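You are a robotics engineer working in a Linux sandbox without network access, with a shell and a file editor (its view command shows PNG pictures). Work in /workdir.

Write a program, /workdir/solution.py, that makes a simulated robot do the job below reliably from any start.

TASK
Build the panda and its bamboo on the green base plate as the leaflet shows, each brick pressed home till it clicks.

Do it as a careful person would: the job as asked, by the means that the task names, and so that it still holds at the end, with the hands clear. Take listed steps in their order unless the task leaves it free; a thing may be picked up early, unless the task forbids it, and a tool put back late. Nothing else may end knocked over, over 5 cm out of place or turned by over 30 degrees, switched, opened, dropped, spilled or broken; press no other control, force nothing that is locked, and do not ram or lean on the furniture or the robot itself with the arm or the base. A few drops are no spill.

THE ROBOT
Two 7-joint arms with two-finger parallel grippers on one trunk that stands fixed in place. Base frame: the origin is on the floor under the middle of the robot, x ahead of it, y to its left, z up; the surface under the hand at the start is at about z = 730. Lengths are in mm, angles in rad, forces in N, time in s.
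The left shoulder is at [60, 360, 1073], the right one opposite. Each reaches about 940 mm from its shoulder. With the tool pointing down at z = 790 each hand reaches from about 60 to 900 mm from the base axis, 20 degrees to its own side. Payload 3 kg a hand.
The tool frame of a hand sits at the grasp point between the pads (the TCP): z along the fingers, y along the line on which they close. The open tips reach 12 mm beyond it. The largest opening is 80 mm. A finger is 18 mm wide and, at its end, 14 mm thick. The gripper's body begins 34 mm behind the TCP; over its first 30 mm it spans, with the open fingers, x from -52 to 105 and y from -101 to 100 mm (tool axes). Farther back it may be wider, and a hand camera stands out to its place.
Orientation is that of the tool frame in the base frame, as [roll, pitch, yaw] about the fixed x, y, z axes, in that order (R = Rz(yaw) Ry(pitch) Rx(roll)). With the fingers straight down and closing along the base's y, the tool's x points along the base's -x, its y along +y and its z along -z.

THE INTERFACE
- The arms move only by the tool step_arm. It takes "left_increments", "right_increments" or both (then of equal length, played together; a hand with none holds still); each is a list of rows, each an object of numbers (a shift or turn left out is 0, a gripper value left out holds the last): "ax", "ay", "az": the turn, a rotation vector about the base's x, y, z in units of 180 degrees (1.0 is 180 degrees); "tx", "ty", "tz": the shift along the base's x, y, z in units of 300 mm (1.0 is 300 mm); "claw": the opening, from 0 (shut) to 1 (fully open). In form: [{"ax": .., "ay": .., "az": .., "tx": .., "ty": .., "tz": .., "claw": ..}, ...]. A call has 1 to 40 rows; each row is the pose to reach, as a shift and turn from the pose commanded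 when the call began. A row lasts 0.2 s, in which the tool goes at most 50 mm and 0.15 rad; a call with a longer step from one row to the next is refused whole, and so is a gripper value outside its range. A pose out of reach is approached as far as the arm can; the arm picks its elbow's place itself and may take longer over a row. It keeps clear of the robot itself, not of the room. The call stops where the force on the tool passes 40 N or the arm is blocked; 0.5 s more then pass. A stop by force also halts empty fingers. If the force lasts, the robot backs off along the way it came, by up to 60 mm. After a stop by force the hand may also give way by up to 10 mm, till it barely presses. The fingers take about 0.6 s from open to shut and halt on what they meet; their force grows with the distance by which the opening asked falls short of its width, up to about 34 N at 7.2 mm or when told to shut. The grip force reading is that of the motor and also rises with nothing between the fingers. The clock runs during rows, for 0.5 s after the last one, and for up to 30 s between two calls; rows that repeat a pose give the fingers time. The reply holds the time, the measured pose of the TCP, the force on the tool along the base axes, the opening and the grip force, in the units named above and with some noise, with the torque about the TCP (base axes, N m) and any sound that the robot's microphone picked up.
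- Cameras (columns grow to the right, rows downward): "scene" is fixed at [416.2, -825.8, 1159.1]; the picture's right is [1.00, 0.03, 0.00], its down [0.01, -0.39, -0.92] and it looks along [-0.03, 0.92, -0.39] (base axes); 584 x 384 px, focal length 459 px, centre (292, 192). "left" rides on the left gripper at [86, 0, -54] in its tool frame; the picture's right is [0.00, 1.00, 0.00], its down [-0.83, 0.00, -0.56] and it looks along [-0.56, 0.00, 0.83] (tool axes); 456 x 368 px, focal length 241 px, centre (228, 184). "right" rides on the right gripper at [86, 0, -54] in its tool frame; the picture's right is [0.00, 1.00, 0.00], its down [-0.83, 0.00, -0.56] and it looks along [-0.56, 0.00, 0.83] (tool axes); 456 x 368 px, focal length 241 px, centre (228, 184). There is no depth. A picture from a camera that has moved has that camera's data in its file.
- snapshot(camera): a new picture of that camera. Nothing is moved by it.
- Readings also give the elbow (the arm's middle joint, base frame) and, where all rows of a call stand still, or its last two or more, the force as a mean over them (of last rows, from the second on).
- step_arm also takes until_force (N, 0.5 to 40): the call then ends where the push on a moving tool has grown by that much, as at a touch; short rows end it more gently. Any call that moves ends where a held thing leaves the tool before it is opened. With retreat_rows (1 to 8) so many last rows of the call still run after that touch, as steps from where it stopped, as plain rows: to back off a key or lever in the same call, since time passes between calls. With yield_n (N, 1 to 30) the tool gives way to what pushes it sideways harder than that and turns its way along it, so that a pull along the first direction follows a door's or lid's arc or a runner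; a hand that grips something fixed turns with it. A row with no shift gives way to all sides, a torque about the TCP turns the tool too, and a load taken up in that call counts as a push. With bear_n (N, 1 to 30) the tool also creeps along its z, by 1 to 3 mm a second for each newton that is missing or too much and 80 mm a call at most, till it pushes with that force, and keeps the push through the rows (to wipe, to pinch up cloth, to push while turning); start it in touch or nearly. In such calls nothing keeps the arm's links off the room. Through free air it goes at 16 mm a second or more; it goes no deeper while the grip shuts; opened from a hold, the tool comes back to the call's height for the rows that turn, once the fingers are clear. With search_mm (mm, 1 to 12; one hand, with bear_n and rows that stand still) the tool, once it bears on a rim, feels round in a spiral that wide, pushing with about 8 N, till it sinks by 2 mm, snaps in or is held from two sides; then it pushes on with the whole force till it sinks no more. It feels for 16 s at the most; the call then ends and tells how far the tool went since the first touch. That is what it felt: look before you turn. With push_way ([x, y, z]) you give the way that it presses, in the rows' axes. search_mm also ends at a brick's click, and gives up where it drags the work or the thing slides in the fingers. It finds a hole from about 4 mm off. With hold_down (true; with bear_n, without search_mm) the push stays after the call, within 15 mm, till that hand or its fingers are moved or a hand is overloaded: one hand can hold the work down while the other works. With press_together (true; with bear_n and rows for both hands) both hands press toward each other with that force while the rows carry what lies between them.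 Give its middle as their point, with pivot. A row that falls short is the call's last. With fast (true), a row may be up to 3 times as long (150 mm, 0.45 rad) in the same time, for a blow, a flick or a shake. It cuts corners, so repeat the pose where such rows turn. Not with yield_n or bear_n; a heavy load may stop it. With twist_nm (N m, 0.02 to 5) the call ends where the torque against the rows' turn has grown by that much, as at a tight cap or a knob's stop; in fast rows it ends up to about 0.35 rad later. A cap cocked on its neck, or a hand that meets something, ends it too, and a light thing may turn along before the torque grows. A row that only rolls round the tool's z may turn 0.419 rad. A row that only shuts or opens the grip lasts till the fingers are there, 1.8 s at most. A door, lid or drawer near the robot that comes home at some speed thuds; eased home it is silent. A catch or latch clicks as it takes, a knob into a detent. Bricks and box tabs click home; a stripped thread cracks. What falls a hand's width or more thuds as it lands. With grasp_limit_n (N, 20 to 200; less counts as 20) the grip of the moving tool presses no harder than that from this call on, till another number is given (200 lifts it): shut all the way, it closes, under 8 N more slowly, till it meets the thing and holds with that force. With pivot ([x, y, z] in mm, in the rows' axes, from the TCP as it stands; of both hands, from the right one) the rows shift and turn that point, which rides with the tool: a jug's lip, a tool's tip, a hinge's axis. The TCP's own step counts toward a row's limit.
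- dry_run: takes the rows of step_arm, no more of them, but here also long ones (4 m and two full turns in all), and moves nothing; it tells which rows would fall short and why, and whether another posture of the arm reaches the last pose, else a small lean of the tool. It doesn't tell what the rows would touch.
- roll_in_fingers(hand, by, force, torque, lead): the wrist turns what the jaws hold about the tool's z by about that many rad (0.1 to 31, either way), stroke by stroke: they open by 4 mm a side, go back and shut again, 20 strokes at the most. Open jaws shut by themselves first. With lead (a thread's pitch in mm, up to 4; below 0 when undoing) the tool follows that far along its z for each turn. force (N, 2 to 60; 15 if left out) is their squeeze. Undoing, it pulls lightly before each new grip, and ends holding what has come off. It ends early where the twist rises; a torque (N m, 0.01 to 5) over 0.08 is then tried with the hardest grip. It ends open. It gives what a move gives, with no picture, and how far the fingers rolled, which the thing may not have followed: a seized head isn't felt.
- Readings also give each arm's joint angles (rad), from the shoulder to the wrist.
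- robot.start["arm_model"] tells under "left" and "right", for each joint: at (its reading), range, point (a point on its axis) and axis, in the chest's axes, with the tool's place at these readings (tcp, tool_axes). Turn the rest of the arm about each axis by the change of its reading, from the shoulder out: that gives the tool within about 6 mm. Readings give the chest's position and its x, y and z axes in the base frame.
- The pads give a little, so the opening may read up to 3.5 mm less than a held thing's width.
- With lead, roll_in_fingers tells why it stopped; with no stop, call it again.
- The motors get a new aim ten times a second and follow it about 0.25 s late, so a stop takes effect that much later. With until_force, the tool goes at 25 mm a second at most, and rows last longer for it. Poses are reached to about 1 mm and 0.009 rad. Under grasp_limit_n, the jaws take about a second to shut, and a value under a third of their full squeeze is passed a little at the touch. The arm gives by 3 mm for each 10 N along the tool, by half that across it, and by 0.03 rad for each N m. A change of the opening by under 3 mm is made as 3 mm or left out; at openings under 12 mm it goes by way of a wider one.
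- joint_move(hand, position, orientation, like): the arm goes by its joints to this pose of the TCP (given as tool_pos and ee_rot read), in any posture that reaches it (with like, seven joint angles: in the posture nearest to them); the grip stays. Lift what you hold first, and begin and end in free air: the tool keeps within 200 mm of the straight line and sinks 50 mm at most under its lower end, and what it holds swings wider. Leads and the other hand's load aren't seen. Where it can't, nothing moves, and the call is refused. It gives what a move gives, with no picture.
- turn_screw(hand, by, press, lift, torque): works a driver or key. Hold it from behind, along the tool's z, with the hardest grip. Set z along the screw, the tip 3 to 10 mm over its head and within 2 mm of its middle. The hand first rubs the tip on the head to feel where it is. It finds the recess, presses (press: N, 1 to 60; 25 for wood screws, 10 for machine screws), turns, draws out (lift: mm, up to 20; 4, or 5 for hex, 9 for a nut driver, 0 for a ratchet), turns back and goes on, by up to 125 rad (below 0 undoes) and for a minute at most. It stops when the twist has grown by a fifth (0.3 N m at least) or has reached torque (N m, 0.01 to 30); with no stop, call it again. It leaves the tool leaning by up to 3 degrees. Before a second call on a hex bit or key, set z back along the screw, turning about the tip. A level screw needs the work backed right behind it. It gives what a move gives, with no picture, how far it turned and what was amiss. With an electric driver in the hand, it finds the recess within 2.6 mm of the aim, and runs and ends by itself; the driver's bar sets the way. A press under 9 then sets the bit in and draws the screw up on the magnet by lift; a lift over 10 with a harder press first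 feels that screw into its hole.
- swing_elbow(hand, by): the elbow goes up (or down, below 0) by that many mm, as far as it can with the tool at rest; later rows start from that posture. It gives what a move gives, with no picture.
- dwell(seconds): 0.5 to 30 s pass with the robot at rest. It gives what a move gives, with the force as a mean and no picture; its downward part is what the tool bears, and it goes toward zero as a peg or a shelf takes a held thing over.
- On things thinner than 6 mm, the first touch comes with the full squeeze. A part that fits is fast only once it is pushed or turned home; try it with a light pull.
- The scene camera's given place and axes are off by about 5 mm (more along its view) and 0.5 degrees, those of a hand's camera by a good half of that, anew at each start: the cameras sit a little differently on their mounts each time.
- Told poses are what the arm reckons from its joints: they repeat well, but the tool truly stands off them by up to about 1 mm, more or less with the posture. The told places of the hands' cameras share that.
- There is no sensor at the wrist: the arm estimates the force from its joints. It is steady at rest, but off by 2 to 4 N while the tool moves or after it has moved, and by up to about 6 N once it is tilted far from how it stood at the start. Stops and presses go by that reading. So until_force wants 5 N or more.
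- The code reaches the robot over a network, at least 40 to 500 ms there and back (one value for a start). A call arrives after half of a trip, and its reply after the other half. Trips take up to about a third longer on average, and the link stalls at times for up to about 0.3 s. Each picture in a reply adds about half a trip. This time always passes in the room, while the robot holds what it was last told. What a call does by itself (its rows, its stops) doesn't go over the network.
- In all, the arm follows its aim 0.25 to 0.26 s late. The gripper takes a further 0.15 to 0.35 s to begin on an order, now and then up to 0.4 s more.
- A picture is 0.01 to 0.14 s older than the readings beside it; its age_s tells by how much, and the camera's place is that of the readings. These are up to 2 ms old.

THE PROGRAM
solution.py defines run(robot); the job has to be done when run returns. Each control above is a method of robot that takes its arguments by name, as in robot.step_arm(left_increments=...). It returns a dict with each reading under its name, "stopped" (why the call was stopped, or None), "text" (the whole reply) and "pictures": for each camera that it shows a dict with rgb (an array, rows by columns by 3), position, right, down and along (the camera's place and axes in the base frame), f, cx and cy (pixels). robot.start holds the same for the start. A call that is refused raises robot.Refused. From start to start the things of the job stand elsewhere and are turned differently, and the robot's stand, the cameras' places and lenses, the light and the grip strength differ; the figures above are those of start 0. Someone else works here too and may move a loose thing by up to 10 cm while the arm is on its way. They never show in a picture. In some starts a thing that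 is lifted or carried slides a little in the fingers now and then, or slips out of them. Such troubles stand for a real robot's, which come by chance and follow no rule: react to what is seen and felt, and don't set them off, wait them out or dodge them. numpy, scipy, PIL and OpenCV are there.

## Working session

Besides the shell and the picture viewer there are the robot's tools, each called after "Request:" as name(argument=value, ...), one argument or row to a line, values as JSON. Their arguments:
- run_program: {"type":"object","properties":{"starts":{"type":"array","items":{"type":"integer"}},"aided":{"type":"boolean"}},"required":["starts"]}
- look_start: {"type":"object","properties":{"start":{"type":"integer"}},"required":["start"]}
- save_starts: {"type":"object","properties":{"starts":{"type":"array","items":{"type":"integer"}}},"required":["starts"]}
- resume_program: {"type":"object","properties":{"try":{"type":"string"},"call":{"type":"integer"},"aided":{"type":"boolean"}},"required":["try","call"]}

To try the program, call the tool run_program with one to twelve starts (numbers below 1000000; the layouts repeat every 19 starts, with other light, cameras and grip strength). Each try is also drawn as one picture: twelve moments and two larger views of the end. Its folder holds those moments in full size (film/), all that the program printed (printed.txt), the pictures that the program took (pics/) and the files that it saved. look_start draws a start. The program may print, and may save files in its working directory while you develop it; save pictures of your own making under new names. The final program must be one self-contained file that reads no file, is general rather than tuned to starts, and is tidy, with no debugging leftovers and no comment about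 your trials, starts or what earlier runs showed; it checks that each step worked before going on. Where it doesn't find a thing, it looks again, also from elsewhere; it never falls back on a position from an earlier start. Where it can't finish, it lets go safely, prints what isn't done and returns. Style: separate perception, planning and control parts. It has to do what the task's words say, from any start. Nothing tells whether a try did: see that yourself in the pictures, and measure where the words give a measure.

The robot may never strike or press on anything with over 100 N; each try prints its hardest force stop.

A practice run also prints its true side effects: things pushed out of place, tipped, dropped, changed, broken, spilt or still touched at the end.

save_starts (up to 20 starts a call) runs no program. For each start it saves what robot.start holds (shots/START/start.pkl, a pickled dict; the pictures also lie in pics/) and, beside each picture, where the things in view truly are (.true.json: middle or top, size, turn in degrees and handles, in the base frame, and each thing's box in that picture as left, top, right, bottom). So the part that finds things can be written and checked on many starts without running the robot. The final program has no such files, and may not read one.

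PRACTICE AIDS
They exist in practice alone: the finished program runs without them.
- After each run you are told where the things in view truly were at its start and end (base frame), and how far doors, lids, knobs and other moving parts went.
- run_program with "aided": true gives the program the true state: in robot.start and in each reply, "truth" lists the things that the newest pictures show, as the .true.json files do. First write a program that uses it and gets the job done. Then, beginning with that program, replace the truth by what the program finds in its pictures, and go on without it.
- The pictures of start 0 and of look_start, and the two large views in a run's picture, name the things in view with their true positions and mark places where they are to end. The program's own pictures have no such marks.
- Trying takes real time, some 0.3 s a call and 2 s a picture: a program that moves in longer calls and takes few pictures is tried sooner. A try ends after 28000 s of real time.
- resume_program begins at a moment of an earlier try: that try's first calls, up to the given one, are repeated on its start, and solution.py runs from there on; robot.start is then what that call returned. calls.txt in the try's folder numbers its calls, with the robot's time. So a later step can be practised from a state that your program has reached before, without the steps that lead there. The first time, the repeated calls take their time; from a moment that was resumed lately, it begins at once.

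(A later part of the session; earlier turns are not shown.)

```bash
cd /workdir; cat src/n_scout.py; cat debug.py; cat st net lg mk.sh
```

```text
# ======================================================================================
# Control: moving about and looking
# ======================================================================================

SURVEY_HEIGHT = 1030.0
SURVEY_LEAN = np.radians(20)


class Scout:
    """Moves one hand at a time over the table, and keeps the scene up to date."""

    def __init__(self, robot):
        self.robot, self.scene = robot, Scene()
        self.setbacks = (Setback, robot.Refused, np.linalg.LinAlgError)
        self.sounds = Counter()
        self.arms = [Arm(robot, side, self.sounds) for side in ("right", "left")]

    def room(self):
        return Room(self.scene) if self.scene.table else None

    def go(self, arm, goal, opening=None):
        """Goes to a pose; by feel where it comes so low that a thing beside the mat could be in the way."""
        self.make_way_for(arm)
        room = self.room()
        short = room.intrusion(goal, 0, arm.opening if opening is None else opening) if room else 0
        arm.follow(arm.route_to(raised(goal, short), room), opening)
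        if short and arm.feel_along([goal], 4, 6):
            raise Setback("the hand met something on its way down")

    def park(self, arm):
        if not arm.parked:
            arm.follow(arm.route_to(pose((380, arm.sign * 500, SURVEY_HEIGHT), hand_rotation(0)), self.room()))
            arm.parked = True

    def make_way_for(self, arm):
        for other in self.arms:
            if other is not arm:
                self.park(other)

    def can_reach(self, arm, *goals):
        self.make_way_for(arm)
        return arm.reaches(*goals)

    def can_look_from(self, arm, tool):
        return strain(arm, tool) < np.inf and self.room().admits(raised(tool, -25), 0, FULL_OPENING) and self.can_reach(arm, tool)

    # ---- Getting to know the scene -----------------------------------------------------

    def survey(self, arm, shift=0.0):
        """Views of this arm's half of the table, with their colour maps."""
        views = []
        for x, y in ((390, 400), (660, 400), (660, 130), (390, 130)):
            self.go(arm, pose((x + shift, arm.sign * (y + shift), SURVEY_HEIGHT), hand_rotation(0, SURVEY_LEAN)), FULL_OPENING)
            views.append(arm.look())
        arm.tint = arm.tint or mat_tint(views)
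        return [(view, colour_maps(view, arm.tint)) for view in views]

    def explore(self):
        """Surveys the table and calibrates both cameras; begins anew if the base plate isn't seen or doesn't stay put."""
        scene, uncalibrated = self.scene, list(self.arms)
        for shift in (0, -30, 40, 0):
            looks = {arm: self.survey(arm, shift) for arm in self.arms}
            surveyed = {arm: arm.height_error for arm in self.arms}
            every = [look for own in looks.values() for look in own]
            if scene.find_plate(every):
                scene.table = TableMap(every, scene.level)
                while uncalibrated and self.calibrate(uncalibrated[-1], uncalibrated == self.arms):
                    uncalibrated.pop()
                if not uncalibrated:
                    break
        else:
            raise Setback("the base plate couldn't be made out")
        for arm in self.arms:
            for view, _ in looks[arm]:
                view.camera = raised(view.tool, surveyed[arm] - arm.height_error) @ arm.mount
        scene.table = TableMap(every, scene.level)
        scene.take_stock(every)
        scene.table = TableMap(every, scene.level)
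        scene.plate = best_front(scene, self.arms)

    def calibrate(self, arm, is_first):
        """Finds how the camera sits on the hand, from views of the base plate and a touch of its studs. Tells if it did."""
        scene, shots, level = self.scene, [], None
        easy = easy_yaw(arm, scene.plate[:3, 3]) + arm.sign * 0.4
        for twist, lean, aside in ((-1.1, 0, 45), (0, 0.3, -45), (1.1, 0, 0), (0.4, -0.2, 45), (-0.5, 0, -45), (0, 0, 0),
                                   (1.7, 0.1, 0), (-1.7, 0.1, 0)):
            yaw = easy + arm.sign * twist
            tool = arm.camera_over(scene.plate[:3, 3] + turn((0, 0, yaw))[:, 1] * aside, 185, yaw, lean)
            if len(shots) < 3 and self.can_look_from(arm, tool):
                self.go(arm, tool)
                view = arm.look()
                fit = locate_plate(view, colour_maps(view, arm.tint), scene.plate)
                if fit is None:
                    continue
                shots.append((view, fit))
                scene.set_plate(fit.pose)
                if len(shots) == 2:
                    level = self.feel_level(arm)
        if level is None or abs(level - scene.level) > 6:
            return False
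        mount, plate, discord = solve_mount(shots, arm.mount, level)
        if discord > 16:
            return False
        arm.mount = mount
        if is_first:
            scene.level = level
        arm.correct_height(level - scene.level)
        scene.set_plate(plate)
        return True

    def feel_level(self, arm):
        """The mat's level, from a touch of the base plate's studs; None if they weren't felt."""
        studs = PLATE_HEIGHT + STUD_HEIGHT + TIP_REACH
        for yaw in unwound(arm, arm.tool)[6] + np.array([0, -0.8, 0.8, -1.6, 1.6]):
            touch = pose(self.scene.plate[:3, 3] + (0, 0, studs), hand_rotation(yaw))
            if self.room().headroom(apply(touch, HAND_BODY), 4) > 4 and self.can_reach(arm, touch):
                self.go(arm, raised(touch, 20), 30)
                level = arm.tool[2, 3] - studs if arm.feel_along([raised(touch, -8)], 2, 5) else None
                arm.rise(40)
                return level
        return None

    # ---- Finding things again ----------------------------------------------------------

    def look_at(self, point, distances, count):
        """Views of a point from several sides, with their colour maps, by the hand that is the nearer."""
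        looks = []
        for arm in sorted(self.arms, key=lambda arm: np.linalg.norm(arm.shoulder[:2] - point[:2]) + 150 * arm.parked):
            for twist, lean in ((0.3, 0.4), (-1.2, 0.1), (1.8, 0.1), (1.0, 0.0), (-0.5, 0.0), (2.5, 0.2), (-2.0, 0.2)):
                if len(looks) == count:
                    return looks
                tools = (arm.camera_over(point, distance, easy_yaw(arm, point) + arm.sign * twist, lean) for distance in distances)
                tool = next((tool for tool in tools if self.can_look_from(arm, tool)), None)
                if tool is not None:
                    self.go(arm, tool, FULL_OPENING)
                    view = arm.look()
                    looks.append((view, colour_maps(view, arm.tint)))
        return looks

    def find_build(self, arm):
        """Looks for the base plate anew, from higher up."""
        scene = self.scene
        for yaw, distance in product(unwound(arm, arm.tool)[6] + np.array([0, 1.2, -1.2]), (330, 420)):
            tool = arm.camera_over(scene.plate[:3, 3], distance, yaw, SURVEY_LEAN * (arm.kind is None))
            if self.can_look_from(arm, tool):
                self.go(arm, tool)
                view = arm.look()
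                fit = search_build(view, scene.seats, scene.plate, arm.hidden_with_load(view))
                if fit:
                    scene.set_plate(fit.pose)
                    return
        raise Setback("the base plate isn't to be found")

    def take_in(self, looks):
        """Brings the base plate's pose and the stock up to date with these views."""
        scene = self.scene
        for view, _ in looks:
            if view.shows(view.project(apply(scene.plate, loose_model(BASE_PLATE).corners()))).all():
                fit = locate_build(view, scene.seats, scene.plate) or search_build(view, scene.seats, scene.plate)
                if fit:
                    scene.set_plate(fit.pose)
                    break
        scene.forget_gone(looks)

    def examine(self, kind, place, on_build=False):
        """Looks closely for a missing brick of this colour at a place, and adds it to the stock. Tells if it is of the kind.

        On the build, its colour may not show it; there it is looked for all over, about upright.
        """
        scene = self.scene
        looks = self.look_at(place, (230, 290) if on_build else (165, 210, 270), 3)
        if len(looks) < 2:
            return False
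        kinds = {kind} | {other for other in scene.needed() - scene.stock() if other.colour == kind.colour}
        seeds = [(seed, np.pi) for seed in scene.stray_places(looks, kind, place, 80)[:2]]
        seeds += [(seed, np.pi / 8) for seed in scene.perches(kind) if on_build]
        found = []
        for (seed, most_tilt), other in product(seeds, kinds):
            clearest = sorted(looks, key=lambda look: -colour_at(*look, other.colour, seed))
            found.append(locate_stray(clearest, other, seed, most_tilt, self.room().could_lie))
        best = max(filter(None, found), key=lambda sighting: sighting.quality, default=None)
        if best is None or best.quality < 0.6:
            return False
        brick = LooseBrick([best._replace(quality=SURE)], tumbled=tilt_of(best.pose) > 0.08 or best.pose[2, 3] > scene.level + 2.5)
        scene.table.clear(brick.corners())
        scene.loose.append(brick)
        return brick.kind == kind

    def hunt(self, kind, near):
        """Looks for a brick that isn't in the stock: round a place, on the build, then all over the table."""
        scene = self.scene
        scene.sort_out()
        scene.loose = [brick for brick in scene.loose if not brick.spare]
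        near = np.r_[near[:2], scene.level]
        looks = self.look_at(near, (330, 400), 2)
        self.take_in(looks)
        if any(self.examine(kind, place) for place in scene.stray_places(looks, kind, near, 230)[:3]):
            return
        if np.linalg.norm(near - scene.plate[:3, 3]) < 200 and self.examine(kind, raised(scene.plate, 30)[:3, 3], on_build=True):
            return
        looks = [look for arm in self.arms for look in self.survey(arm)]
        self.take_in(looks)
        if not any(self.examine(kind, place) for place in scene.stray_places(looks, kind, near, 1200)[:5]):
            raise Setback(f"a {kind.name} isn't to be found")


# ---------------- development logging (not part of the final program) ----------------
import pickle, sys, time, zlib
np.set_printoptions(precision=1, suppress=True, linewidth=200)
_K = np.array([1, 1, 1, 1e3, 1e3, 1e3])
_S = dict(t=0, views=[], b=None, calls=0, ctx=None)
_LOG = open('log.txt', 'w')
def log(*a):
    print('%6.1f' % _S['t'], *a, file=_LOG); _LOG.flush()
def _wrap(owner, name, after):
    f = owner[name] if isinstance(owner, dict) else getattr(owner, name)
    def g(*a, **k):
        r = f(*a, **k); after(r, *a, **k); return r
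    owner.__setitem__(name, g) if isinstance(owner, dict) else setattr(owner, name, g)
def _read(arm, reply):
    _S['t'] = reply['time']
    if _S.get('t0') == 0: _S['t0'] = _S['t']
    if _S['t'] > _S.get('t0', 1e9) + _S.get('patience', 420): raise SystemExit('seat takes too long')
    if reply.get('heard'): log('   HEARD', reply['heard'])
    if reply.get('heard') and 'pop' in reply['heard']: log('   text', [l for l in reply['text'].split('\n') if 'pop' in l or 'click' in l])
    if reply.get('stopped') and 'as much as was asked' not in reply['stopped']: log('   STOP', reply['stopped'][:200])
_read0 = Arm.read
Arm.read = lambda a, r: (_read(a, r), _read0(a, r))[1]
def _look(v, arm):
    sc = _S['b'].scene
    v.n = len(_S['views']); _S['views'].append(v.n)
    with open('views.pkl', 'ab') as f:
        pickle.dump(dict(n=v.n, png=cv2.imencode('.png', v.rgb)[1], f=v.focal, cx=v.centre[0] + .5, cy=v.centre[1] + .5, tool=v.tool, mount=arm.mount, opening=arm.opening, side=arm.side,
            by=sys._getframe(2).f_code.co_name, kind=arm.kind and arm.kind.name, held=arm.held, plate=sc.plate, seats=len(sc.seats), level=sc.level, tint=arm.tint, t=_S['t']), f)
_wrap(Arm, 'look', _look)
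_wrap(Arm, 'reaches', lambda r, arm, *g: r or log('   unreachable', arm.side, [(x[:3, 3], round(np.degrees(unwound(arm, x)[6] - easy_yaw(arm, x[:3, 3]))), round(180 - np.degrees(tilt_of(x))), round(float(strain(arm, x)), 1)) for x in g], _S.get('text', '')[27:150]))
def _feel(r, arm, targets, step, force, opening=None):
    target = targets[-1]
    log('   feel', force, 'touch' if r else 'free', 'left', (arm.tool - target)[:3, 3], 'F', arm.force, 'w', arm.opening, *_rel(arm))
def _rel(arm):
    if arm.kind and _S['ctx'] is not None:
        d = inverse(_S['fit'] @ seat_pose(_S['ctx'])) @ arm.tool @ arm.held
        if np.abs(d[:3, 3]).max() < 50:
            R = _S['fit'] @ seat_pose(_S['ctx']); R = flat_pose(0, 0, 0, yaw_of(arm.tool))[:3, :3].T @ R[:3, :3]
            return 'rel', R @ d[:3, 3], np.r_[(R @ d[:3, 2])[:2], wrapped(yaw_of(d), np.pi / 2)] * 1e3
    return ()
_wrap(Arm, 'feel_along', _feel)
_wrap(Arm, 'set_fingers', lambda r, arm, o: log('   fingers', o, arm.opening))
G = globals()
_wrap(G, 'identify_loose', lambda s, v, m, t, b: log(' #%d identify' % v.n, b.kind.name, '->', *([s.kind.name if s.kind != b.kind else '', s.pose[:3, 3], difference(s.pose, b.pose) * _K] if s else ['NONE'])))
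_wrap(G, 'locate_held', lambda f, v, k, h: log(' #%d held' % v.n, '%.2f' % f.support, difference(inverse(v.tool) @ f.pose, h) * _K))
def _build(f, v, seats, plate, *a, **k):
    if f: _S['fit'] = f.pose
    log(' #%d build' % v.n, f and '%.2f' % f.support, f and difference(f.pose, plate) * _K)
_locate_build0 = locate_build
_wrap(G, 'locate_build', _build)
_wrap(G, 'solve_mount', lambda r, shots, m, l: log('mount', [round(f.support, 2) for _, f in shots], difference(inverse(m) @ r[0], np.eye(4)) * _K, r[1][:3, 3], np.degrees(yaw_of(r[1])), 'discord %.1f' % r[2]))
_wrap(Scene, 'take_stock', lambda r, sc, looks: log('stock', len(sc.loose), 'of', 19 - len(sc.seats), *['%s(%d %d %d q%.1f%s)' % (b.kind.name[0].upper() + b.kind.name[-9:-6] + 'p' * (b.kind.height < 9), *b.pose[:3, 3], b.quality, ' t%d' % np.degrees(tilt_of(b.pose)) if is_aslant(b.pose) else '') for b in sc.loose]))
_wrap(Builder, 'choose_move', lambda r, b, seat: r and log(' move', r.arm.side, r.brick.kind.name, 'direct' if r.place is not None else 'RELOCATE', r.pick[:3, 3], 'w', r.width, 'lean', round(180 - np.degrees(tilt_of(r.pick))), 'up', r.up))
_wrap(Builder, 'explore', lambda r, b: pickle.dump(b.scene.table.__dict__ | {'places': None, '_widened': {}}, open('table.pkl', 'wb')))
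_fit_brick = Builder.fill
def _state(b):
    sc = b.scene
    return dict(calls=_S['calls'], arms=[{k: getattr(a, k) for k in ('side', 'sign', 'shoulder', 'aim', 'mount', 'tint', 'parked')} for a in b.arms],
        tools=[a.tool for a in b.arms], openings=[a.opening for a in b.arms], level=sc.level, plate=sc.plate, seats=len(sc.seats),
        loose=[[(s.kind.name, s.pose, s.quality) for s in x.sightings.values()] for x in sc.loose])
def _fb(self, seat):
    pickle.dump(_state(self), open('state%d.pkl' % LEAFLET.index(seat), 'wb')); _S['setbacks'] = 0
    _S['t0'] = _S['t']; _S['ctx'] = seat; _S['fit'] = self.scene.plate; log('== seat', LEAFLET.index(seat), seat.kind.name, 'cpu %.0f' % time.process_time(), time.strftime('%H:%M:%S'), 'call', _S['calls']); _fit_brick(self, seat)
Builder.fill = _fb
_init = Setback.__init__
def _sb(self, m):
    log('SETBACK', m); _init(self, m); _S['setbacks'] = _S.get('setbacks', 0) + 1
    if _S['setbacks'] > _S.get('limit', 6): raise SystemExit('too many setbacks')
Setback.__init__ = _sb
_binit = Builder.__init__
class _Counted:
    def __init__(self, robot): self._r = robot
    def __getattr__(self, name):
        f = getattr(self._r, name)
        if name in ('start', 'Refused'): return f
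        def g(*a, **k):
            _S['calls'] += 1; r = f(*a, **k); _S['text'] = r['text']
            if name != 'step_arm' and r.get('heard'): log('   HEARD in', name, r['heard'])
            return r
        return g
def _bi(self, robot): _S['b'] = self; _binit(self, _Counted(robot))
Builder.__init__ = _bi
def _played(r, arm, poses, opening=None, **k):
    if sys._getframe(2).f_code.co_name in ('press_held', 'lower_onto', 'press'): log('   ', sys._getframe(2).f_code.co_name, arm.force, *_rel(arm))
_wrap(Arm, 'play', _played)
_wrap(G, 'search_build', lambda f, v, s, p, h=None: log(' #%d SEARCH' % v.n, f and difference(f.pose, p) * _K))
_wrap(Builder, 'pick', lambda r, b, m: _S.__setitem__('picked', m.arm.held))
_wrap(Scene, 'stray_places', lambda r, sc, looks, kind, near, reach: log(' strays', kind.name, [v.n for v, _ in looks], 'near', near, reach, *r[:5]))
_wrap(G, 'locate_stray', lambda r, looks, kind, place, tilt, could: log('  stray fit', kind.name, place, r and ('%.2f' % r.quality, middle_of(kind, r.pose), 'z', r.pose[:3, 2] * 10)))
_wrap(Scout, 'examine', lambda r, b, kind, place, on_build=False: log(' EXAMINE', r, on_build))
_wrap(G, 'hangs', lambda r, v, *a: log(' #%d HANGS' % v.n, r))
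_wrap(Builder, 'press_with_fingertips', lambda r, b, arm, seat, extra: r is None or log('   tipheight %.1f' % r, LEAFLET.index(seat), extra, 'owed', b.clicks_owed()))
_wrap(Arm, 'knead', lambda r, arm, touch, force: log('   knead', force, (arm.tool - touch)[:3, 3], arm.force, 'lean', round(180 - np.degrees(tilt_of(touch)))))
_wrap(G, 'soon_shut_in', lambda r, sc, arms: r and log('   SHUTIN', [(b.kind.name, b.pose[:2, 3]) for b in r]))
_wrap(G, 'laying', lambda r, kind, held, width, up: log('   laying', up, r[1], 'lean', round(180 - np.degrees(tilt_of(r[0]))), (r[0] @ held)[:3, 2] * 10))
_build0 = Builder.build
def _build1(b):
    try: _build0(b)
    except Exception:
        import traceback; log('CRASH', traceback.format_exc()); print(traceback.format_exc()[-600:]); raise
    log('== seat 19 end 2x2 x')
Builder.build = _build1
#!/usr/bin/env python3
# st RUN: one line for each seat
import sys,glob,re
for d in sorted(glob.glob(f'/workdir/runs/{sys.argv[1]}*')):
    print(d.split('/')[-1]); out=None; t0=0
    for l in open(d+'/log.txt'):
        l=re.sub(r'\s+',' ',l).replace('[ ','[').replace('. ',' ').replace('.]',']').replace(' ]',']')
        w=l.split()
        if '== seat' in l:
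            if out and (len(sys.argv)>2 or not re.fullmatch(r'.{5,8}( [LR]-reloc down)? [LR]( slid\([^)]*\))?( p\([^)]*\)( r\S+)* HANGF)?( CLICK)? p\([^)]*\)( r\S+)*( HANGT p\([^)]*\))?( CLICK)?( r\S+)?( k\S+)?',out)): print(out,'%ds'%(float(w[0])-t0))
            t0=float(w[0]); out=f'{w[3]:>2} {w[4][0].upper()}{w[5]}{"p"*(w[6]=="plate")}'
        elif out is None: continue
        elif w[1]=='move': out+=' '+w[2][0].upper()+('' if 'direct' in l else '-reloc')
        elif w[1]=='feel':
            m=re.search(r'rel \[(\S+) (\S+) (\S+)\]',l)
            if w[2]=='35': out+=' r'+m[3] if m else ' r?'
            elif not m and float(w[2])>26: out+=' tip'
            elif m and w[2] not in('7','5'): out+=' p(%s %s %s)'%m.groups()
            elif m and w[3]=='touch' and w[2]=='7': out+=' met'+m[3]
            elif w[2]=='5': out+=' down'
        elif w[1]=='HEARD': out+=' '+' '.join(w[2:]).upper()
        elif 'TRUE-held' in l:
            m=re.search(r'held (\S+) \[(\S+) (\S+) (\S+)',l); out+=' T%s(%s %s %s)'%m.groups()
        elif len(w)>2 and w[2]=='held':
            m=re.search(r'held (\S+) \[(\S+) (\S+) (\S+) (\S+) (\S+)',l)
            if abs(float(m[2]))>.5 or abs(float(m[4]))>1.3 or abs(float(m[6]))>9: out+=' slid(%s %s %s)'%(m[2],m[4],m[6])
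        elif 'SETBACK' in l: out+=' !'+' '.join(w[2:])[4:28]
        elif 'EXAMINE' in l: out+=' EX'+w[2][0]
        elif 'HANGS' in l: out+=' HANG'+w[3][0]
        elif 'tipheight' in l: out+='[%s]%s'%(w[3],w[2])
        elif w[1]=='knead': out+=' k'
        elif 'SHUTIN' in l: out+=' SHUTIN'
        elif 'NONE' in l: out+=' NONE'
        elif 'SEARCH' in l: out+=' SEARCH'
    print(out)
#!/usr/bin/env python3
# net RUN: clicks less pops less bricks, after each seat
import sys,glob,re
for d in sorted(glob.glob(f'/workdir/runs/{sys.argv[1]}*')):
    n=0; out=[]; pops=0
    try: L=open(d+'/log.txt').readlines()
    except OSError: continue
    for l in L:
        if '== seat' in l:
            k=int(l.split()[3]); out.append(n-k)
        if 'HEARD' in l:
            n+=l.count('click')-l.count('pop'); pops+=l.count('pop')
            if 'HEARD in' in l: print('   ',l.strip())
    print(d.split('/')[-1],' '.join('.' if x==0 else '%+d'%x for x in out),'pops',pops)
#!/bin/bash
# lg RUN_startN [from-seat] [to-seat] [width]: compact log
awk -v s="${2:--1}" -v e="${3:-99}" '/== seat/{if($4>=s)on=1; if($4>e)exit} s<0||on' /workdir/runs/$1/log.txt | grep -v "fingers\|HEARD click" | sed 's/  */ /g; s/\[ /[/g; s/\. / /g; s/\.\]/]/g; s/ brick//; s/ F \[[^]]*\] w [0-9.]*//; /feel/s/ left \[[^]]*\]//' | cut -c1-${4:-170}
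#!/bin/bash
# mk.sh [final]: builds solution.py from src
cd /workdir
python3 - "$1" <<'PY'
import glob,sys
s='\n\n\n'.join(open(f).read().strip('\n') for f in sorted(glob.glob('src/[a-y]_*.py')))+'\n'
if sys.argv[1]!='final': s+=open('debug.py').read()
if sys.argv[1] not in ('','final'): s+=open(sys.argv[1]).read()
open('solution.py','w').write(s)
PY
mkdir -p /tmp/imp && cd /tmp/imp && python3 -c "import runpy; runpy.run_path('/workdir/solution.py')" && python3 -m pyflakes /workdir/solution.py 2>/dev/null | head
```

```bash
cd /workdir; cat src/a_model.py
```

```text
"""Builds the brick panda and its bamboo on the green base plate, as the leaflet shows.

Parts: the bricks and the leaflet's steps; perception (colour maps, edge models fitted to the hand
cameras' pictures); planning (grips, clearances, reach); control (arm moves, picking, pressing).
Lengths are in mm, angles in rad, forces in N; poses are 4 x 4 matrices in the base frame.
"""
from collections import Counter, namedtuple
from contextlib import suppress
from copy import copy
from functools import cached_property, lru_cache
from heapq import heappop, heappush
from itertools import chain, islice, product

import cv2
import numpy as np
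from scipy.optimize import least_squares, linear_sum_assignment
from scipy.spatial.transform import Rotation

# ======================================================================================
# The bricks and the leaflet
# ======================================================================================

PITCH = 16.0
BRICK_HEIGHT = 19.2
PLATE_HEIGHT = 6.4
PLAY = 0.1                  # a brick's side stands this far inside its grid cell
STUD_RADIUS = 4.7
BORE_RADIUS = 2.8
STUD_HEIGHT = 4.2

# A kind's own frame: origin in the middle of its underside, x along its length, z up.
Kind = namedtuple("Kind", "name colour length width height")
BASE_PLATE = Kind("green base plate", "green", 10, 6, PLATE_HEIGHT)
WHITE_PLATE = Kind("white 2x2 plate", "white", 2, 2, PLATE_HEIGHT)
WHITE_1X2 = Kind("white 1x2 brick", "white", 2, 1, BRICK_HEIGHT)
WHITE_2X2 = Kind("white 2x2 brick", "white", 2, 2, BRICK_HEIGHT)
WHITE_2X4 = Kind("white 2x4 brick", "white", 4, 2, BRICK_HEIGHT)
WHITE_2X6 = Kind("white 2x6 brick", "white", 6, 2, BRICK_HEIGHT)
BLACK_1X2 = Kind("black 1x2 brick", "black", 2, 1, BRICK_HEIGHT)
BLACK_2X2 = Kind("black 2x2 brick", "black", 2, 2, BRICK_HEIGHT)
BLACK_2X4 = Kind("black 2x4 brick", "black", 4, 2, BRICK_HEIGHT)
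BLACK_2X6 = Kind("black 2x6 brick", "black", 6, 2, BRICK_HEIGHT)
GREEN_2X2 = Kind("green 2x2 brick", "green", 2, 2, BRICK_HEIGHT)
ORANGE_2X2 = Kind("orange 2x2 brick", "orange", 2, 2, BRICK_HEIGHT)

# A box with studs, square to the axes of the body that it belongs to.
Block = namedtuple("Block", "colour x y z columns rows height")


# A brick's place in the leaflet: its first stud from the plate's left and from its front, its layer,
# and whether its length runs from front to back.
Seat = namedtuple("Seat", "step kind column row layer crosswise", defaults=[False])
LEAFLET = (
    Seat(2, WHITE_2X2, 2, 3, 0),
    Seat(3, BLACK_2X4, 0, 1, 0, True), Seat(3, BLACK_2X4, 4, 1, 0, True),
    Seat(4, WHITE_2X4, 1, 3, 1), Seat(4, WHITE_PLATE, 0, 1, 1), Seat(4, WHITE_PLATE, 4, 1, 1),
    Seat(5, BLACK_2X6, 0, 3, 2),
    Seat(6, WHITE_2X6, 0, 3, 3),
    Seat(7, WHITE_2X2, 2, 3, 4), Seat(7, BLACK_1X2, 1, 3, 4, True), Seat(7, BLACK_1X2, 4, 3, 4, True),
    Seat(8, WHITE_1X2, 0, 3, 4, True), Seat(8, WHITE_1X2, 5, 3, 4, True),
    Seat(9, WHITE_2X6, 0, 3, 5),
    Seat(10, BLACK_2X2, 0, 3, 6), Seat(10, BLACK_2X2, 4, 3, 6),
    Seat(11, GREEN_2X2, 8, 1, 0), Seat(11, ORANGE_2X2, 8, 1, 1), Seat(11, GREEN_2X2, 8, 1, 2),
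)
BRICK_KINDS = sorted({seat.kind for seat in LEAFLET})


def own_block(kind):
    return Block(kind.colour, 0.0, 0.0, 0.0, kind.length, kind.width, kind.height)


def seat_block(seat):
    """The seated brick in the base plate's frame."""
    kind = seat.kind
    columns, rows = (kind.width, kind.length) if seat.crosswise else (kind.length, kind.width)
    return Block(kind.colour, (seat.column + (columns - BASE_PLATE.length) / 2) * PITCH,
                 (seat.row + (rows - BASE_PLATE.width) / 2) * PITCH, PLATE_HEIGHT + seat.layer * BRICK_HEIGHT,
                 columns, rows, kind.height)


def seat_pose(seat):
    block = seat_block(seat)
    return flat_pose(block.x, block.y, block.z, np.pi / 2 * seat.crosswise)


def build_blocks(seats):
    return (own_block(BASE_PLATE), *map(seat_block, seats))


def half_size(kind):
    return np.array([kind.length, kind.width]) * PITCH / 2


def full_size(kind):
    """Length, width and height with the studs."""
    return np.r_[2 * half_size(kind), kind.height + STUD_HEIGHT]


def is_thin(kind):
    return kind.height == PLATE_HEIGHT


def symmetry(kind):
    return np.pi / 2 if kind.length == kind.width else np.pi


# ======================================================================================
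# Geometry
# ======================================================================================

UP = np.array([0.0, 0.0, 1.0])


def turn(vector):
    return Rotation.from_rotvec(vector).as_matrix()


def turn_vector(matrix):
    return Rotation.from_matrix(matrix[:3, :3]).as_rotvec()


def pose(position=(0, 0, 0), rotation=None):
    matrix = np.eye(4)
    matrix[:3, 3] = position
    if rotation is not None:
        matrix[:3, :3] = rotation
    return matrix


def flat_pose(x, y, z, yaw):
    return pose((x, y, z), turn((0, 0, yaw)))


def inverse(matrix):
    return pose(-matrix[:3, :3].T @ matrix[:3, 3], matrix[:3, :3].T)


def apply(matrix, points):
    return np.asarray(points, float) @ matrix[:3, :3].T + matrix[:3, 3]


def nudged(matrix, step):
    """The pose shifted by step[:3] and turned about its origin by step[3:], in the outer frame's axes."""
    return pose(matrix[:3, 3] + step[:3], turn(step[3:]) @ matrix[:3, :3])


def raised(matrix, height):
    return pose((0, 0, height)) @ matrix


def difference(matrix, reference):
    """The step that nudges reference into matrix."""
    return np.r_[matrix[:3, 3] - reference[:3, 3], turn_vector(matrix[:3, :3] @ reference[:3, :3].T)]


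def is_near(matrix, reference):
    step = difference(matrix, reference)
    return np.linalg.norm(step[:3]) < 6 and np.linalg.norm(step[3:]) < 0.1


def yaw_of(matrix):
    return np.arctan2(matrix[1, 0], matrix[0, 0])


def tilt_of(matrix):
    return np.arccos(np.clip(matrix[2, 2], -1, 1))


def wrapped(angle, period=2 * np.pi):
    return (angle + period / 2) % period - period / 2


def unit(vector):
    return vector / np.linalg.norm(vector)


def swing_between(start, end):
    """The shortest turn, as a vector, that takes one direction into the other."""
    axis = np.cross(start, end)
    return axis * np.arctan2(np.linalg.norm(axis), np.dot(start, end)) / max(np.linalg.norm(axis), 1e-9)


def box_corners(low, high):
    return np.array(list(product(*zip(low, high))), float)


def box_surface(low, high, spacing):
    axes = [np.linspace(a, b, int(np.ceil((b - a) / spacing)) + 1) for a, b in zip(low, high)]
    grid = np.stack(np.meshgrid(*axes), -1).reshape(-1, 3)
    return grid[((grid == low) | (grid == high)).any(1)]


@lru_cache(maxsize=None)
def brick_surface(kind):
    """Points all over a brick, in its own frame."""
    half = half_size(kind)
    studs = half - PITCH / 2 + STUD_RADIUS
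    return np.r_[box_surface((*-half, 0), (*half, kind.height), 8),
                 box_surface((*-studs, kind.height), (*studs, kind.height + STUD_HEIGHT), 8)]
```

```bash
cd /workdir; ./lg 028_start24 12 13 200 | head -90
```

```text
 465.0 == seat 12 white 1x2 cpu 70 15:09:52 call 301
 465.0 move left white 1x2 direct [429.7 545.8 749.1] w 32.0 lean 0 up [0 0 1]
 471.3 #59 identify white 1x2 -> [432.2 549.3 729.6] [1.5 -0.8 -0 0.2 -0 10 ]
 474.4 feel 7 free
 478.9 STOP stopped in row 14 (left hand): the held thing left the tool; the commanded pose is now the measured one
 487.1 strays white 1x2 [60, 61] near [420 303.4 735.6] 230 [428.9 361.1 748.5]
 500.7 strays white 1x2 [62, 63, 64] near [428.9 361.1 748.5] 80 [428.7 359.7 748.4]
 500.7 stray fit white 1x2 [428.7 359.7 748.4] ('1.19', array([428 , 360.5, 745.5]), 'z', array([0.1, 0.1, 10 ]))
 500.7 EXAMINE True False
 500.7 move left white 1x2 direct [423.6 360.1 755.4] w 32.0 lean 1 up [0 0 1]
 507.7 #65 identify white 1x2 -> [427.9 360.6 735.5] [0 0.1 -0.4 5.8 -14.1 -7 ]
 510.7 feel 7 free
 516.1 #66 held 0.56 [0 0.1 -1.3 2.5 -0 -1.2]
 516.1 #66 build 0.66 [-0.3 0.3 0.4 0.3 1.8 -1.5]
 518.4 feel 7 free rel [-0 0.1 8.9] [-2 -2.9 -3 ]
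 521.5 feel 16.0 touch rel [0.2 -0.2 -0.1] [1 6.1 -3 ]
 522.4 press_held [-1.8 2.2 2.9] rel [0.1 -0.2 -0 ] [5 1.1 -3 ]
 522.4 #67 held 0.57 [0 -0 -0 2.6 0 -1.8]
 530.6 knead 18.0 [-0.1 -0.4 0 ] [-0.3 0.9 6.7] lean 0
 531.4 tipheight 0.0 12 0 owed 0
 531.4 == seat 13 white 2x6 cpu 77 15:11:58 call 344
 534.8 move right white 2x6 direct [574.7 -276.1 755.3] w 32.0 lean 0 up [0 0 1]
 537.4 #68 identify white 2x6 -> [574.8 -275.3 735.9] [0.1 0.8 0.1 -0.3 -0.7 1.7]
 540.5 feel 7 free
 546.4 #69 held 0.63 [-0.4 0.2 4.6 0.6 0.4 1.9]
 546.4 #69 build 0.62 [0.8 0.4 -0 -1.3 0.9 -1.4]
 548.1 feel 7 free rel [-0.7 -0.6 9.3] [2 5 0.9]
 551.6 feel 27.0 touch rel [-0.4 -0.1 1.9] [2 -0 0.9]
 553.2 feel 35 free rel [-0.3 0 1.5] [11 -21.2 1 ]
 554.0 feel 35 free rel [-0.3 0.4 0.8] [-13 12 0.8]
 555.0 press_held [0.5 1.7 3.4] rel [-0.2 0.4 0.9] [-15 13 0.8]
 555.0 #70 held 0.74 [0.1 -0.1 0 2.1 -0.2 -0.9]
 564.2 HEARD pop
 564.2 text ['heard: pop']
 564.2 knead 18.0 [-0.2 -0.8 0.7] [-0.1 -1.7 4.1] lean 0
 570.6 knead 18.0 [0.2 -0.1 0.2] [-1.7 -0.4 4 ] lean 0
 577.2 knead 18.0 [0.6 -0.6 0.1] [-0.5 -1.6 4.8] lean 0
 578.0 tipheight 0.1 13 0 owed 1
 583.5 knead 25.0 [0.2 -0.4 0 ] [-0.6 -1.7 5.1] lean 0
 589.7 knead 25.0 [-0.3 0.5 0 ] [-1.3 0.5 4.4] lean 0
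 596.3 knead 25.0 [0.2 -1 0 ] [-1.3 -1 3.5] lean 0
 597.2 tipheight 0.0 13 7 owed 1
 602.8 knead 24.0 [0.3 -0.8 0.3] [0.3 1.4 2.5] lean 0
 609.0 knead 24.0 [-0.4 -0.1 0.1] [-0.9 0.1 2.8] lean 0
 615.8 knead 24.0 [0.1 -0.8 -0.1] [0.2 -1.1 3.7] lean 0
 616.6 tipheight -0.1 13 6 owed 1
```

```bash
cd /workdir; for s in 28 32 33; do echo ---- $s; ./lg 028_start$s 13 13 170 | head -42; done
```

```text
---- 28
 492.9 == seat 13 white 2x6 cpu 71 15:12:39 call 301
 497.4 move right white 2x6 direct [530.2 -294.4 756.9] w 32.0 lean 0 up [0 0 1]
 501.3 #50 identify white 2x6 -> [530.1 -295 737.3] [-0.2 -0.6 -0.1 0.6 -0.2 3.4]
 504.4 feel 7 free
 508.6 #51 held 0.66 [-0.1 -0.2 -0.4 -3 -0.5 -2.9]
 508.6 #51 build 0.64 [-0.3 -0 -0.1 0.6 -0.6 1.2]
 510.6 feel 7 free rel [0.3 -0.3 8.4] [0.4 -2.6 5.1]
 513.2 feel 27.0 touch rel [0.1 0.7 3.1] [4.4 -4.6 -0.9]
 514.6 feel 35 free rel [0.1 0.3 2.3] [-16.6 18.6 -2.8]
 515.5 feel 35 free rel [-0.1 0 0.8] [16.4 -14.6 -2.9]
 516.5 press_held [-1.7 -1.9 5.9] rel [-0.1 0 0.9] [16.4 -14.6 -2.9]
 516.5 #52 held 0.71 [-0.2 0.1 -0 -3.5 -0.1 -0.4]
 525.6 HEARD pop, click
 525.6 text ['heard: pop, click']
 525.6 knead 18.0 [-0 0.7 0.1] [0 -2 5.8] lean 0
 531.9 knead 18.0 [-0.5 0.7 0.1] [0.6 -0.4 4.5] lean 0
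 538.5 knead 18.0 [-0.1 -0.1 -0.1] [-3.7 -0.7 6.8] lean 0
 539.3 tipheight -0.1 13 0 owed 1
 544.5 knead 25.0 [0.3 -0.1 0.1] [-2.5 -3.8 7.9] lean 0
 550.8 knead 25.0 [0.5 0.6 0.1] [-0.8 1.7 6.2] lean 0
 557.0 knead 25.0 [2.2 -0.5 0.1] [-1.9 -3.7 9.6] lean 0
 557.8 tipheight 0.1 13 7 owed 1
 563.4 knead 24.0 [-0.2 0.3 0 ] [0.7 -1.8 7.5] lean 0
 569.7 knead 24.0 [-0.6 0.4 0.2] [-2.7 -1.1 6.1] lean 0
 576.4 knead 24.0 [-0.5 -0.8 0 ] [-0.7 -4.5 8.3] lean 0
 577.2 tipheight 0.0 13 6 owed 1
---- 32
 619.5 == seat 13 white 2x6 cpu 67 15:13:44 call 312
 624.1 move right white 2x6 direct [521.9 -305.8 756.2] w 32.0 lean 0 up [0 0 1]
 627.9 #54 identify white 2x6 -> [523 -306.4 736.5] [1.1 -0.6 -0.2 0.9 0.2 -0.7]
 631.7 feel 7 free
 637.6 #55 held 0.75 [-0.2 -0 -0.5 2.1 -0.2 -2.3]
 637.6 #55 build 0.65 [0.4 -0.4 0.2 0.6 0.6 3.9]
 640.2 feel 7 free rel [-0.8 -0.7 9.3] [-1 -0.5 0.8]
 641.3 lower_onto [0.4 -2.1 0.6] rel [-0.1 1 8.1] [-1 -0.5 0.8]
 642.4 lower_onto [0.6 -1.9 0.6] rel [0.1 -0 7.4] [-3 6.5 0.8]
 643.4 lower_onto [0.7 -1.6 0.3] rel [0.3 -0.5 5.7] [-0 -2.5 0.8]
 647.3 feel 27.0 touch rel [0.2 -0.3 3.1] [7 -3.7 -1.2]
 649.1 feel 35 free rel [0.5 -0.1 3 ] [-5 8.5 0.8]
 650.2 feel 35 free rel [0.4 -0.1 2.8] [20 -19.7 0.9]
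 651.4 feel 35 free rel [0.1 -0 2.5] [27 1.5 0.8]
 652.5 feel 35 free rel [0.5 0.1 2 ] [-6 -26.7 0.9]
 653.8 press_held [0.6 1.2 5.1] rel [0.6 0.1 2 ] [-10 -26.7 0.9]
 653.8 #56 held 0.77 [-0.9 0.1 -0.3 -2.2 -19 4.1]
 655.9 #57 build 0.52 [0.1 -2 4.3 -2 -1.7 2.7]
 655.9 #57 HANGS True
 659.2 feel 8 touch rel [-0.8 -0.4 -1.1] [2 -25.6 -5.5]
 668.6 knead 18.0 [0.7 0.1 1.6] [1.5 -2.3 8.1] lean 0
 675.8 knead 18.0 [0.7 0.5 0.6] [-0.4 -0.3 5.9] lean 0
 683.2 HEARD pop, pop, pop
 683.2 text ['heard: pop, pop, pop']
 683.2 knead 18.0 [-0.1 -0.2 0 ] [-1 -2.3 4.7] lean 0
 684.3 tipheight 0.0 13 0 owed 4
 690.4 knead 25.0 [0.4 0 -0.2] [-0.1 -1.7 4.3] lean 0
 697.5 knead 25.0 [-0.3 1 0 ] [-1.3 -0.4 3.9] lean 0
 705.0 knead 25.0 [0.2 -0.7 0.2] [0.4 -2.8 4.8] lean 0
 706.3 tipheight 0.2 13 7 owed 3
 712.4 knead 24.0 [0.5 -0.1 0.1] [0.4 -2 4.3] lean 0
 719.4 knead 24.0 [-0 0.3 -0.1] [0.7 -0.5 3.4] lean 0
 726.9 knead 24.0 [0.4 -0.4 0 ] [-0.6 -2.6 4.7] lean 0
 728.0 tipheight 0.0 13 6 owed 3
---- 33
 537.9 == seat 13 white 2x6 cpu 72 15:13:00 call 290
 542.3 move right white 2x6 direct [484 -363.2 756.1] w 32.0 lean 0 up [0 0 1]
 546.2 #48 identify white 2x6 -> [484.1 -363.2 736.5] [0.1 0 -0.1 -0.1 -0.4 1 ]
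 549.7 feel 7 free
 554.8 #49 held 0.72 [-0.2 0 -0 2.1 -0.3 0 ]
 554.8 #49 build 0.65 [0.6 -0.7 -0.1 -1.2 -0.6 8.5]
 557.3 feel 7 free rel [-0.9 0.3 8.4] [-1.9 -3.7 -4.4]
 558.4 lower_onto [-1.6 0.5 1 ] rel [0.5 0.5 8.5] [-1.9 -3.7 -4.4]
 562.2 feel 27.0 touch rel [0.4 0.5 3.2] [-2.9 -7.7 -2.4]
 563.9 feel 35 free rel [0.3 0.1 3 ] [-8.9 15.5 -1.4]
 564.9 feel 35 free rel [0.3 -0.3 2.7] [9.1 -14.7 0.6]
 565.9 feel 35 free rel [0.2 -0.2 2.5] [11.1 9.5 0.6]
 566.9 feel 35 free rel [-0 -0.3 2.1] [-6.9 -19.7 -1.4]
 568.0 press_held [-0.8 0.7 6.7] rel [-0 -0.4 2.2] [-6.9 -17.7 0.6]
 568.0 #50 held 0.75 [-0.2 0 -0.1 -0.6 -0.4 2 ]
 569.8 #51 build 0.55 [-0.9 -1.8 3.4 -0.8 -2.4 5.3]
 569.8 #51 HANGS True
 572.6 feel 8 touch rel [-0.3 -0 -1 ] [-11.6 -12.1 -4.8]
 581.9 knead 18.0 [0.5 1.2 1.4] [-2.6 1.1 7 ] lean 0
 588.7 knead 18.0 [0.1 1 0.6] [-2.8 -1.7 6 ] lean 0
 595.8 HEARD pop, click
 595.8 text ['heard: pop, click']
 595.8 knead 18.0 [0.4 0.2 0.3] [-2.9 -4.3 4.2] lean 0
 596.8 tipheight 0.3 13 0 owed 1
 602.8 knead 25.0 [0.6 0.9 0 ] [-3.8 -0.6 7.8] lean 0
 609.7 knead 25.0 [-0.1 1.2 -0.2] [-1.3 -0.3 5.1] lean 0
 616.9 knead 25.0 [0.7 0.4 0.2] [-0.9 -1.8 5.2] lean 0
 617.8 tipheight 0.2 13 7 owed 1
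 623.8 knead 24.0 [0.4 0.8 0 ] [-2 0 6.5] lean 0
 630.6 knead 24.0 [0 1.3 0 ] [-4.6 -0.1 5 ] lean 0
 637.7 knead 24.0 [0.4 0.5 0.1] [-2.2 0.6 5.8] lean 0
 638.7 tipheight 0.1 13 6 owed 1
```

```bash
cd /workdir; ls runs | cut -c1-3 | uniq -c | tail -12; for r in 022 023 024 025 026 027 028; do echo "== $r"; ./st $r all 2>/dev/null | awk '/_start/{n=$1} $1==13{print n, $0}' | cut -c1-210; done
```

```text
      1 017
      1 018
      1 019
      1 020
      1 021
      4 022
     12 023
      1 024
      1 025
     12 026
      1 027
     12 028
== 022
022_start2 13 W2x6 R p(0.3 0.1 3.3) r3.2 r2.8 r2.4 r2.3 SEARCH SEARCH SEARCH SEARCH SEARCH SEARCH !base plate isn't to be f CLICK !right hand was stopped o !right hand was stopped o slid(0.1 -2.5 -0.4) !right h
022_start3 13 W2x6 R CLICK p(-0.4 -0.4 2.5) T0.68(0.6 -0.5 2.4) 22s
== 023
023_start10 13 W2x6 !and gets at the white 2x !and gets at the white 2x !and gets at the white 2x !and gets at the white 2x !and gets at the white 2x !and gets at the white 2x !and gets at the white 2x
023_start13 13 W2x6 R p(-0.4 -0.3 2.9) r2.9 r2.6 r2.2 r2 HANGT p(0.4 0.3 -1.6) tip[white]2.1 tip[white]1.1 POP tip[white]0.3 CLICK tip[white]-0.1 tip[white]-0.3 tip[white]-0.0 tip[white]-0.0[white]inf[white]inf
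023_start14 13 W2x6 R p(0.3 -0.3 3.4) r3.2 r2.8 r2.5 r1.8 HANGT p(0.7 0 -1.3) tip[white]1.7 tip[white]0.7 CLICK tip[white]0.1 59s
023_start16 13 W2x6 L slid(0.4 -1.5 -0.3) p(-0.4 -0.2 2.8) r2.7 r2 r1.7 r0.7 tip[white]-0.2 tip[white]-0.1 CLICK tip[white]-0.2 45s
023_start8 13 W2x6 R p(-0.4 -0 2.1) r0 tip[white]-0.1 tip[white]-0.3 CLICK tip[white]-0.3 52s
023_start9 13 W2x6 R p(-0.3 0.2 2.8) r1 tip[white]0.7 tip[white]0.5 POP tip[white]0.1 tip[white]0.2 tip[white]-0.1 CLICK tip[white]-0.2 tip[white]0.1[white]inf[white]inf[black]inf[black]inf[white]inf 81s
== 024
== 025
== 026
026_start19 13 W2x6 R-reloc down R p(-1.7 0.3 4.5) r4.4 r4.3 r4 r3.9 HANGF p(-1.1 0.3 4.2) r4.1 r3.9 r2.4 r1.4 slid(0.3 -0.4 22.3) tip[white]-0.1 tip[white]-0.0 CLICK tip[white]-0.2 91s
026_start20 13 W2x6 R p(1 0.4 2.6) r2.4 r2 r1.7 r1.3 tip[white]0.8 tip[white]0.3 tip[white]0.1 tip[white]-0.1 tip CLICK[white]-0.5 67s
026_start21 13 W2x6 R p(-0.2 0.1 3) r2.8 r2.1 r1.8 r1.4 slid(-0 0 19.2) CLICK tip[white]-0.1 42s
026_start22 13 W2x6 R p(-0.3 -0.3 2.6) r2.4 r1.7 r1.3 r0.7 tip[white]0.1 CLICK tip[white]-0.0 46s
026_start23 13 W2x6 R p(-0.3 0 3) r2.8 r2 r1.9 r0.8 CLICK tip[white]0.4 35s
026_start25 13 W2x6 R-reloc down R p(-0.4 0.7 3.2) r3.1 r2.8 r2.5 r2 HANGT p(-0.2 -0.4 -3.2) CLICK tip[white]0.1 54s
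026_start29 13 W2x6 R-reloc POP down R CLICK p(-0.4 -0.2 2.5) r2 r0.9 tip[white]-0.6 CLICK tip[white]-0.7 61s
026_start30 13 W2x6 L slid(-0.1 -1.7 -0.1) p(0.1 -0.2 2.7) r0.5 CLICK tip[white]-0.3 35s
026_start31 13 W2x6 R p(-0.8 0.3 2.6) r2.1 r0.9 CLICK tip[white]-0.3 39s
026_start34 13 W2x6 R p(0.1 0.7 2.8) r2.6 r1.8 r1.5 r0.5 tip[white]0.0 CLICK tip[white]0.4 43s
026_start37 13 W2x6 R-reloc R-reloc down R p(0.3 0.3 3.2) r3.1 r2.4 r2 r1.1 CLICK tip[white]0.2 56s
== 027
== 028
028_start24 13 W2x6 R slid(-0.4 4.6 0.4) p(-0.4 -0.1 1.9) r1.5 r0.8 POP k k CLICK k[13]0.1 k k k[13]0.0 k k k[13]-0.1 85s
028_start26 13 W2x6 R slid(-0.1 3.3 -0.6) p(0.6 0.3 3) r2.7 r2 r1.6 r0.7 slid(0.1 -0.2 21.3) k k CLICK k[13]-0.1 51s
028_start27 13 W2x6 R slid(0.2 2.3 19.3) p(0.3 -0.2 3.3) CLICK r0.7 27s
028_start28 13 W2x6 R p(0.1 0.7 3.1) r2.3 r0.8 POP, CLICK k k k[13]-0.1 k k k[13]0.1 k k k[13]0.0 84s
028_start32 13 W2x6 R p(0.2 -0.3 3.1) r3 r2.8 r2.5 r2 slid(-0.9 -0.3 -19) HANGT p(-0.8 -0.4 -1.1) k k POP, POP, POP k[13]0.0 CLICK k k k[13]0.2 k k k[13]0.0 108s
028_start33 13 W2x6 R p(0.4 0.5 3.2) r3 r2.7 r2.5 r2.1 HANGT p(-0.3 -0 -1) k k POP, CLICK k[13]0.3 k k k[13]0.2 k k k[13]0.1 100s
028_start35 13 W2x6 L p(0.2 0.3 3.1) r3.1 r2.4 r2.4 r1.6 k CLICK k[13]0.0 42s
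028_start38 13 W2x6 R-reloc down R p(0 0.3 2.9) r2.6 r2 r1.7 r1 k k CLICK k[13]0.3 59s
028_start41 13 W2x6 R p(0.1 -0.6 2.6) r2.4 r1.8 r1.3 r0.7 k k CLICK k[13]0.1 55s
028_start48 13 W2x6 R-reloc down R p(0.7 -0.6 4.3) r2.4 r0.7 CLICK k[13]-0.4 49s
028_start55 13 W2x6 R p(-0.6 -0.4 2.8) r2.6 r1.9 r1.4 r1 slid(0.6 -1.5 -17) HANGT p(-0.4 -0.1 2.5) k k k[13]0.3 CLICK k[13]0.3 62s
028_start56 13 W2x6 R-reloc down R p(0.7 -0.5 3.5) r3.3 r2.9 r2.2 r1.4 CLICK k[13]0.4 56s
```

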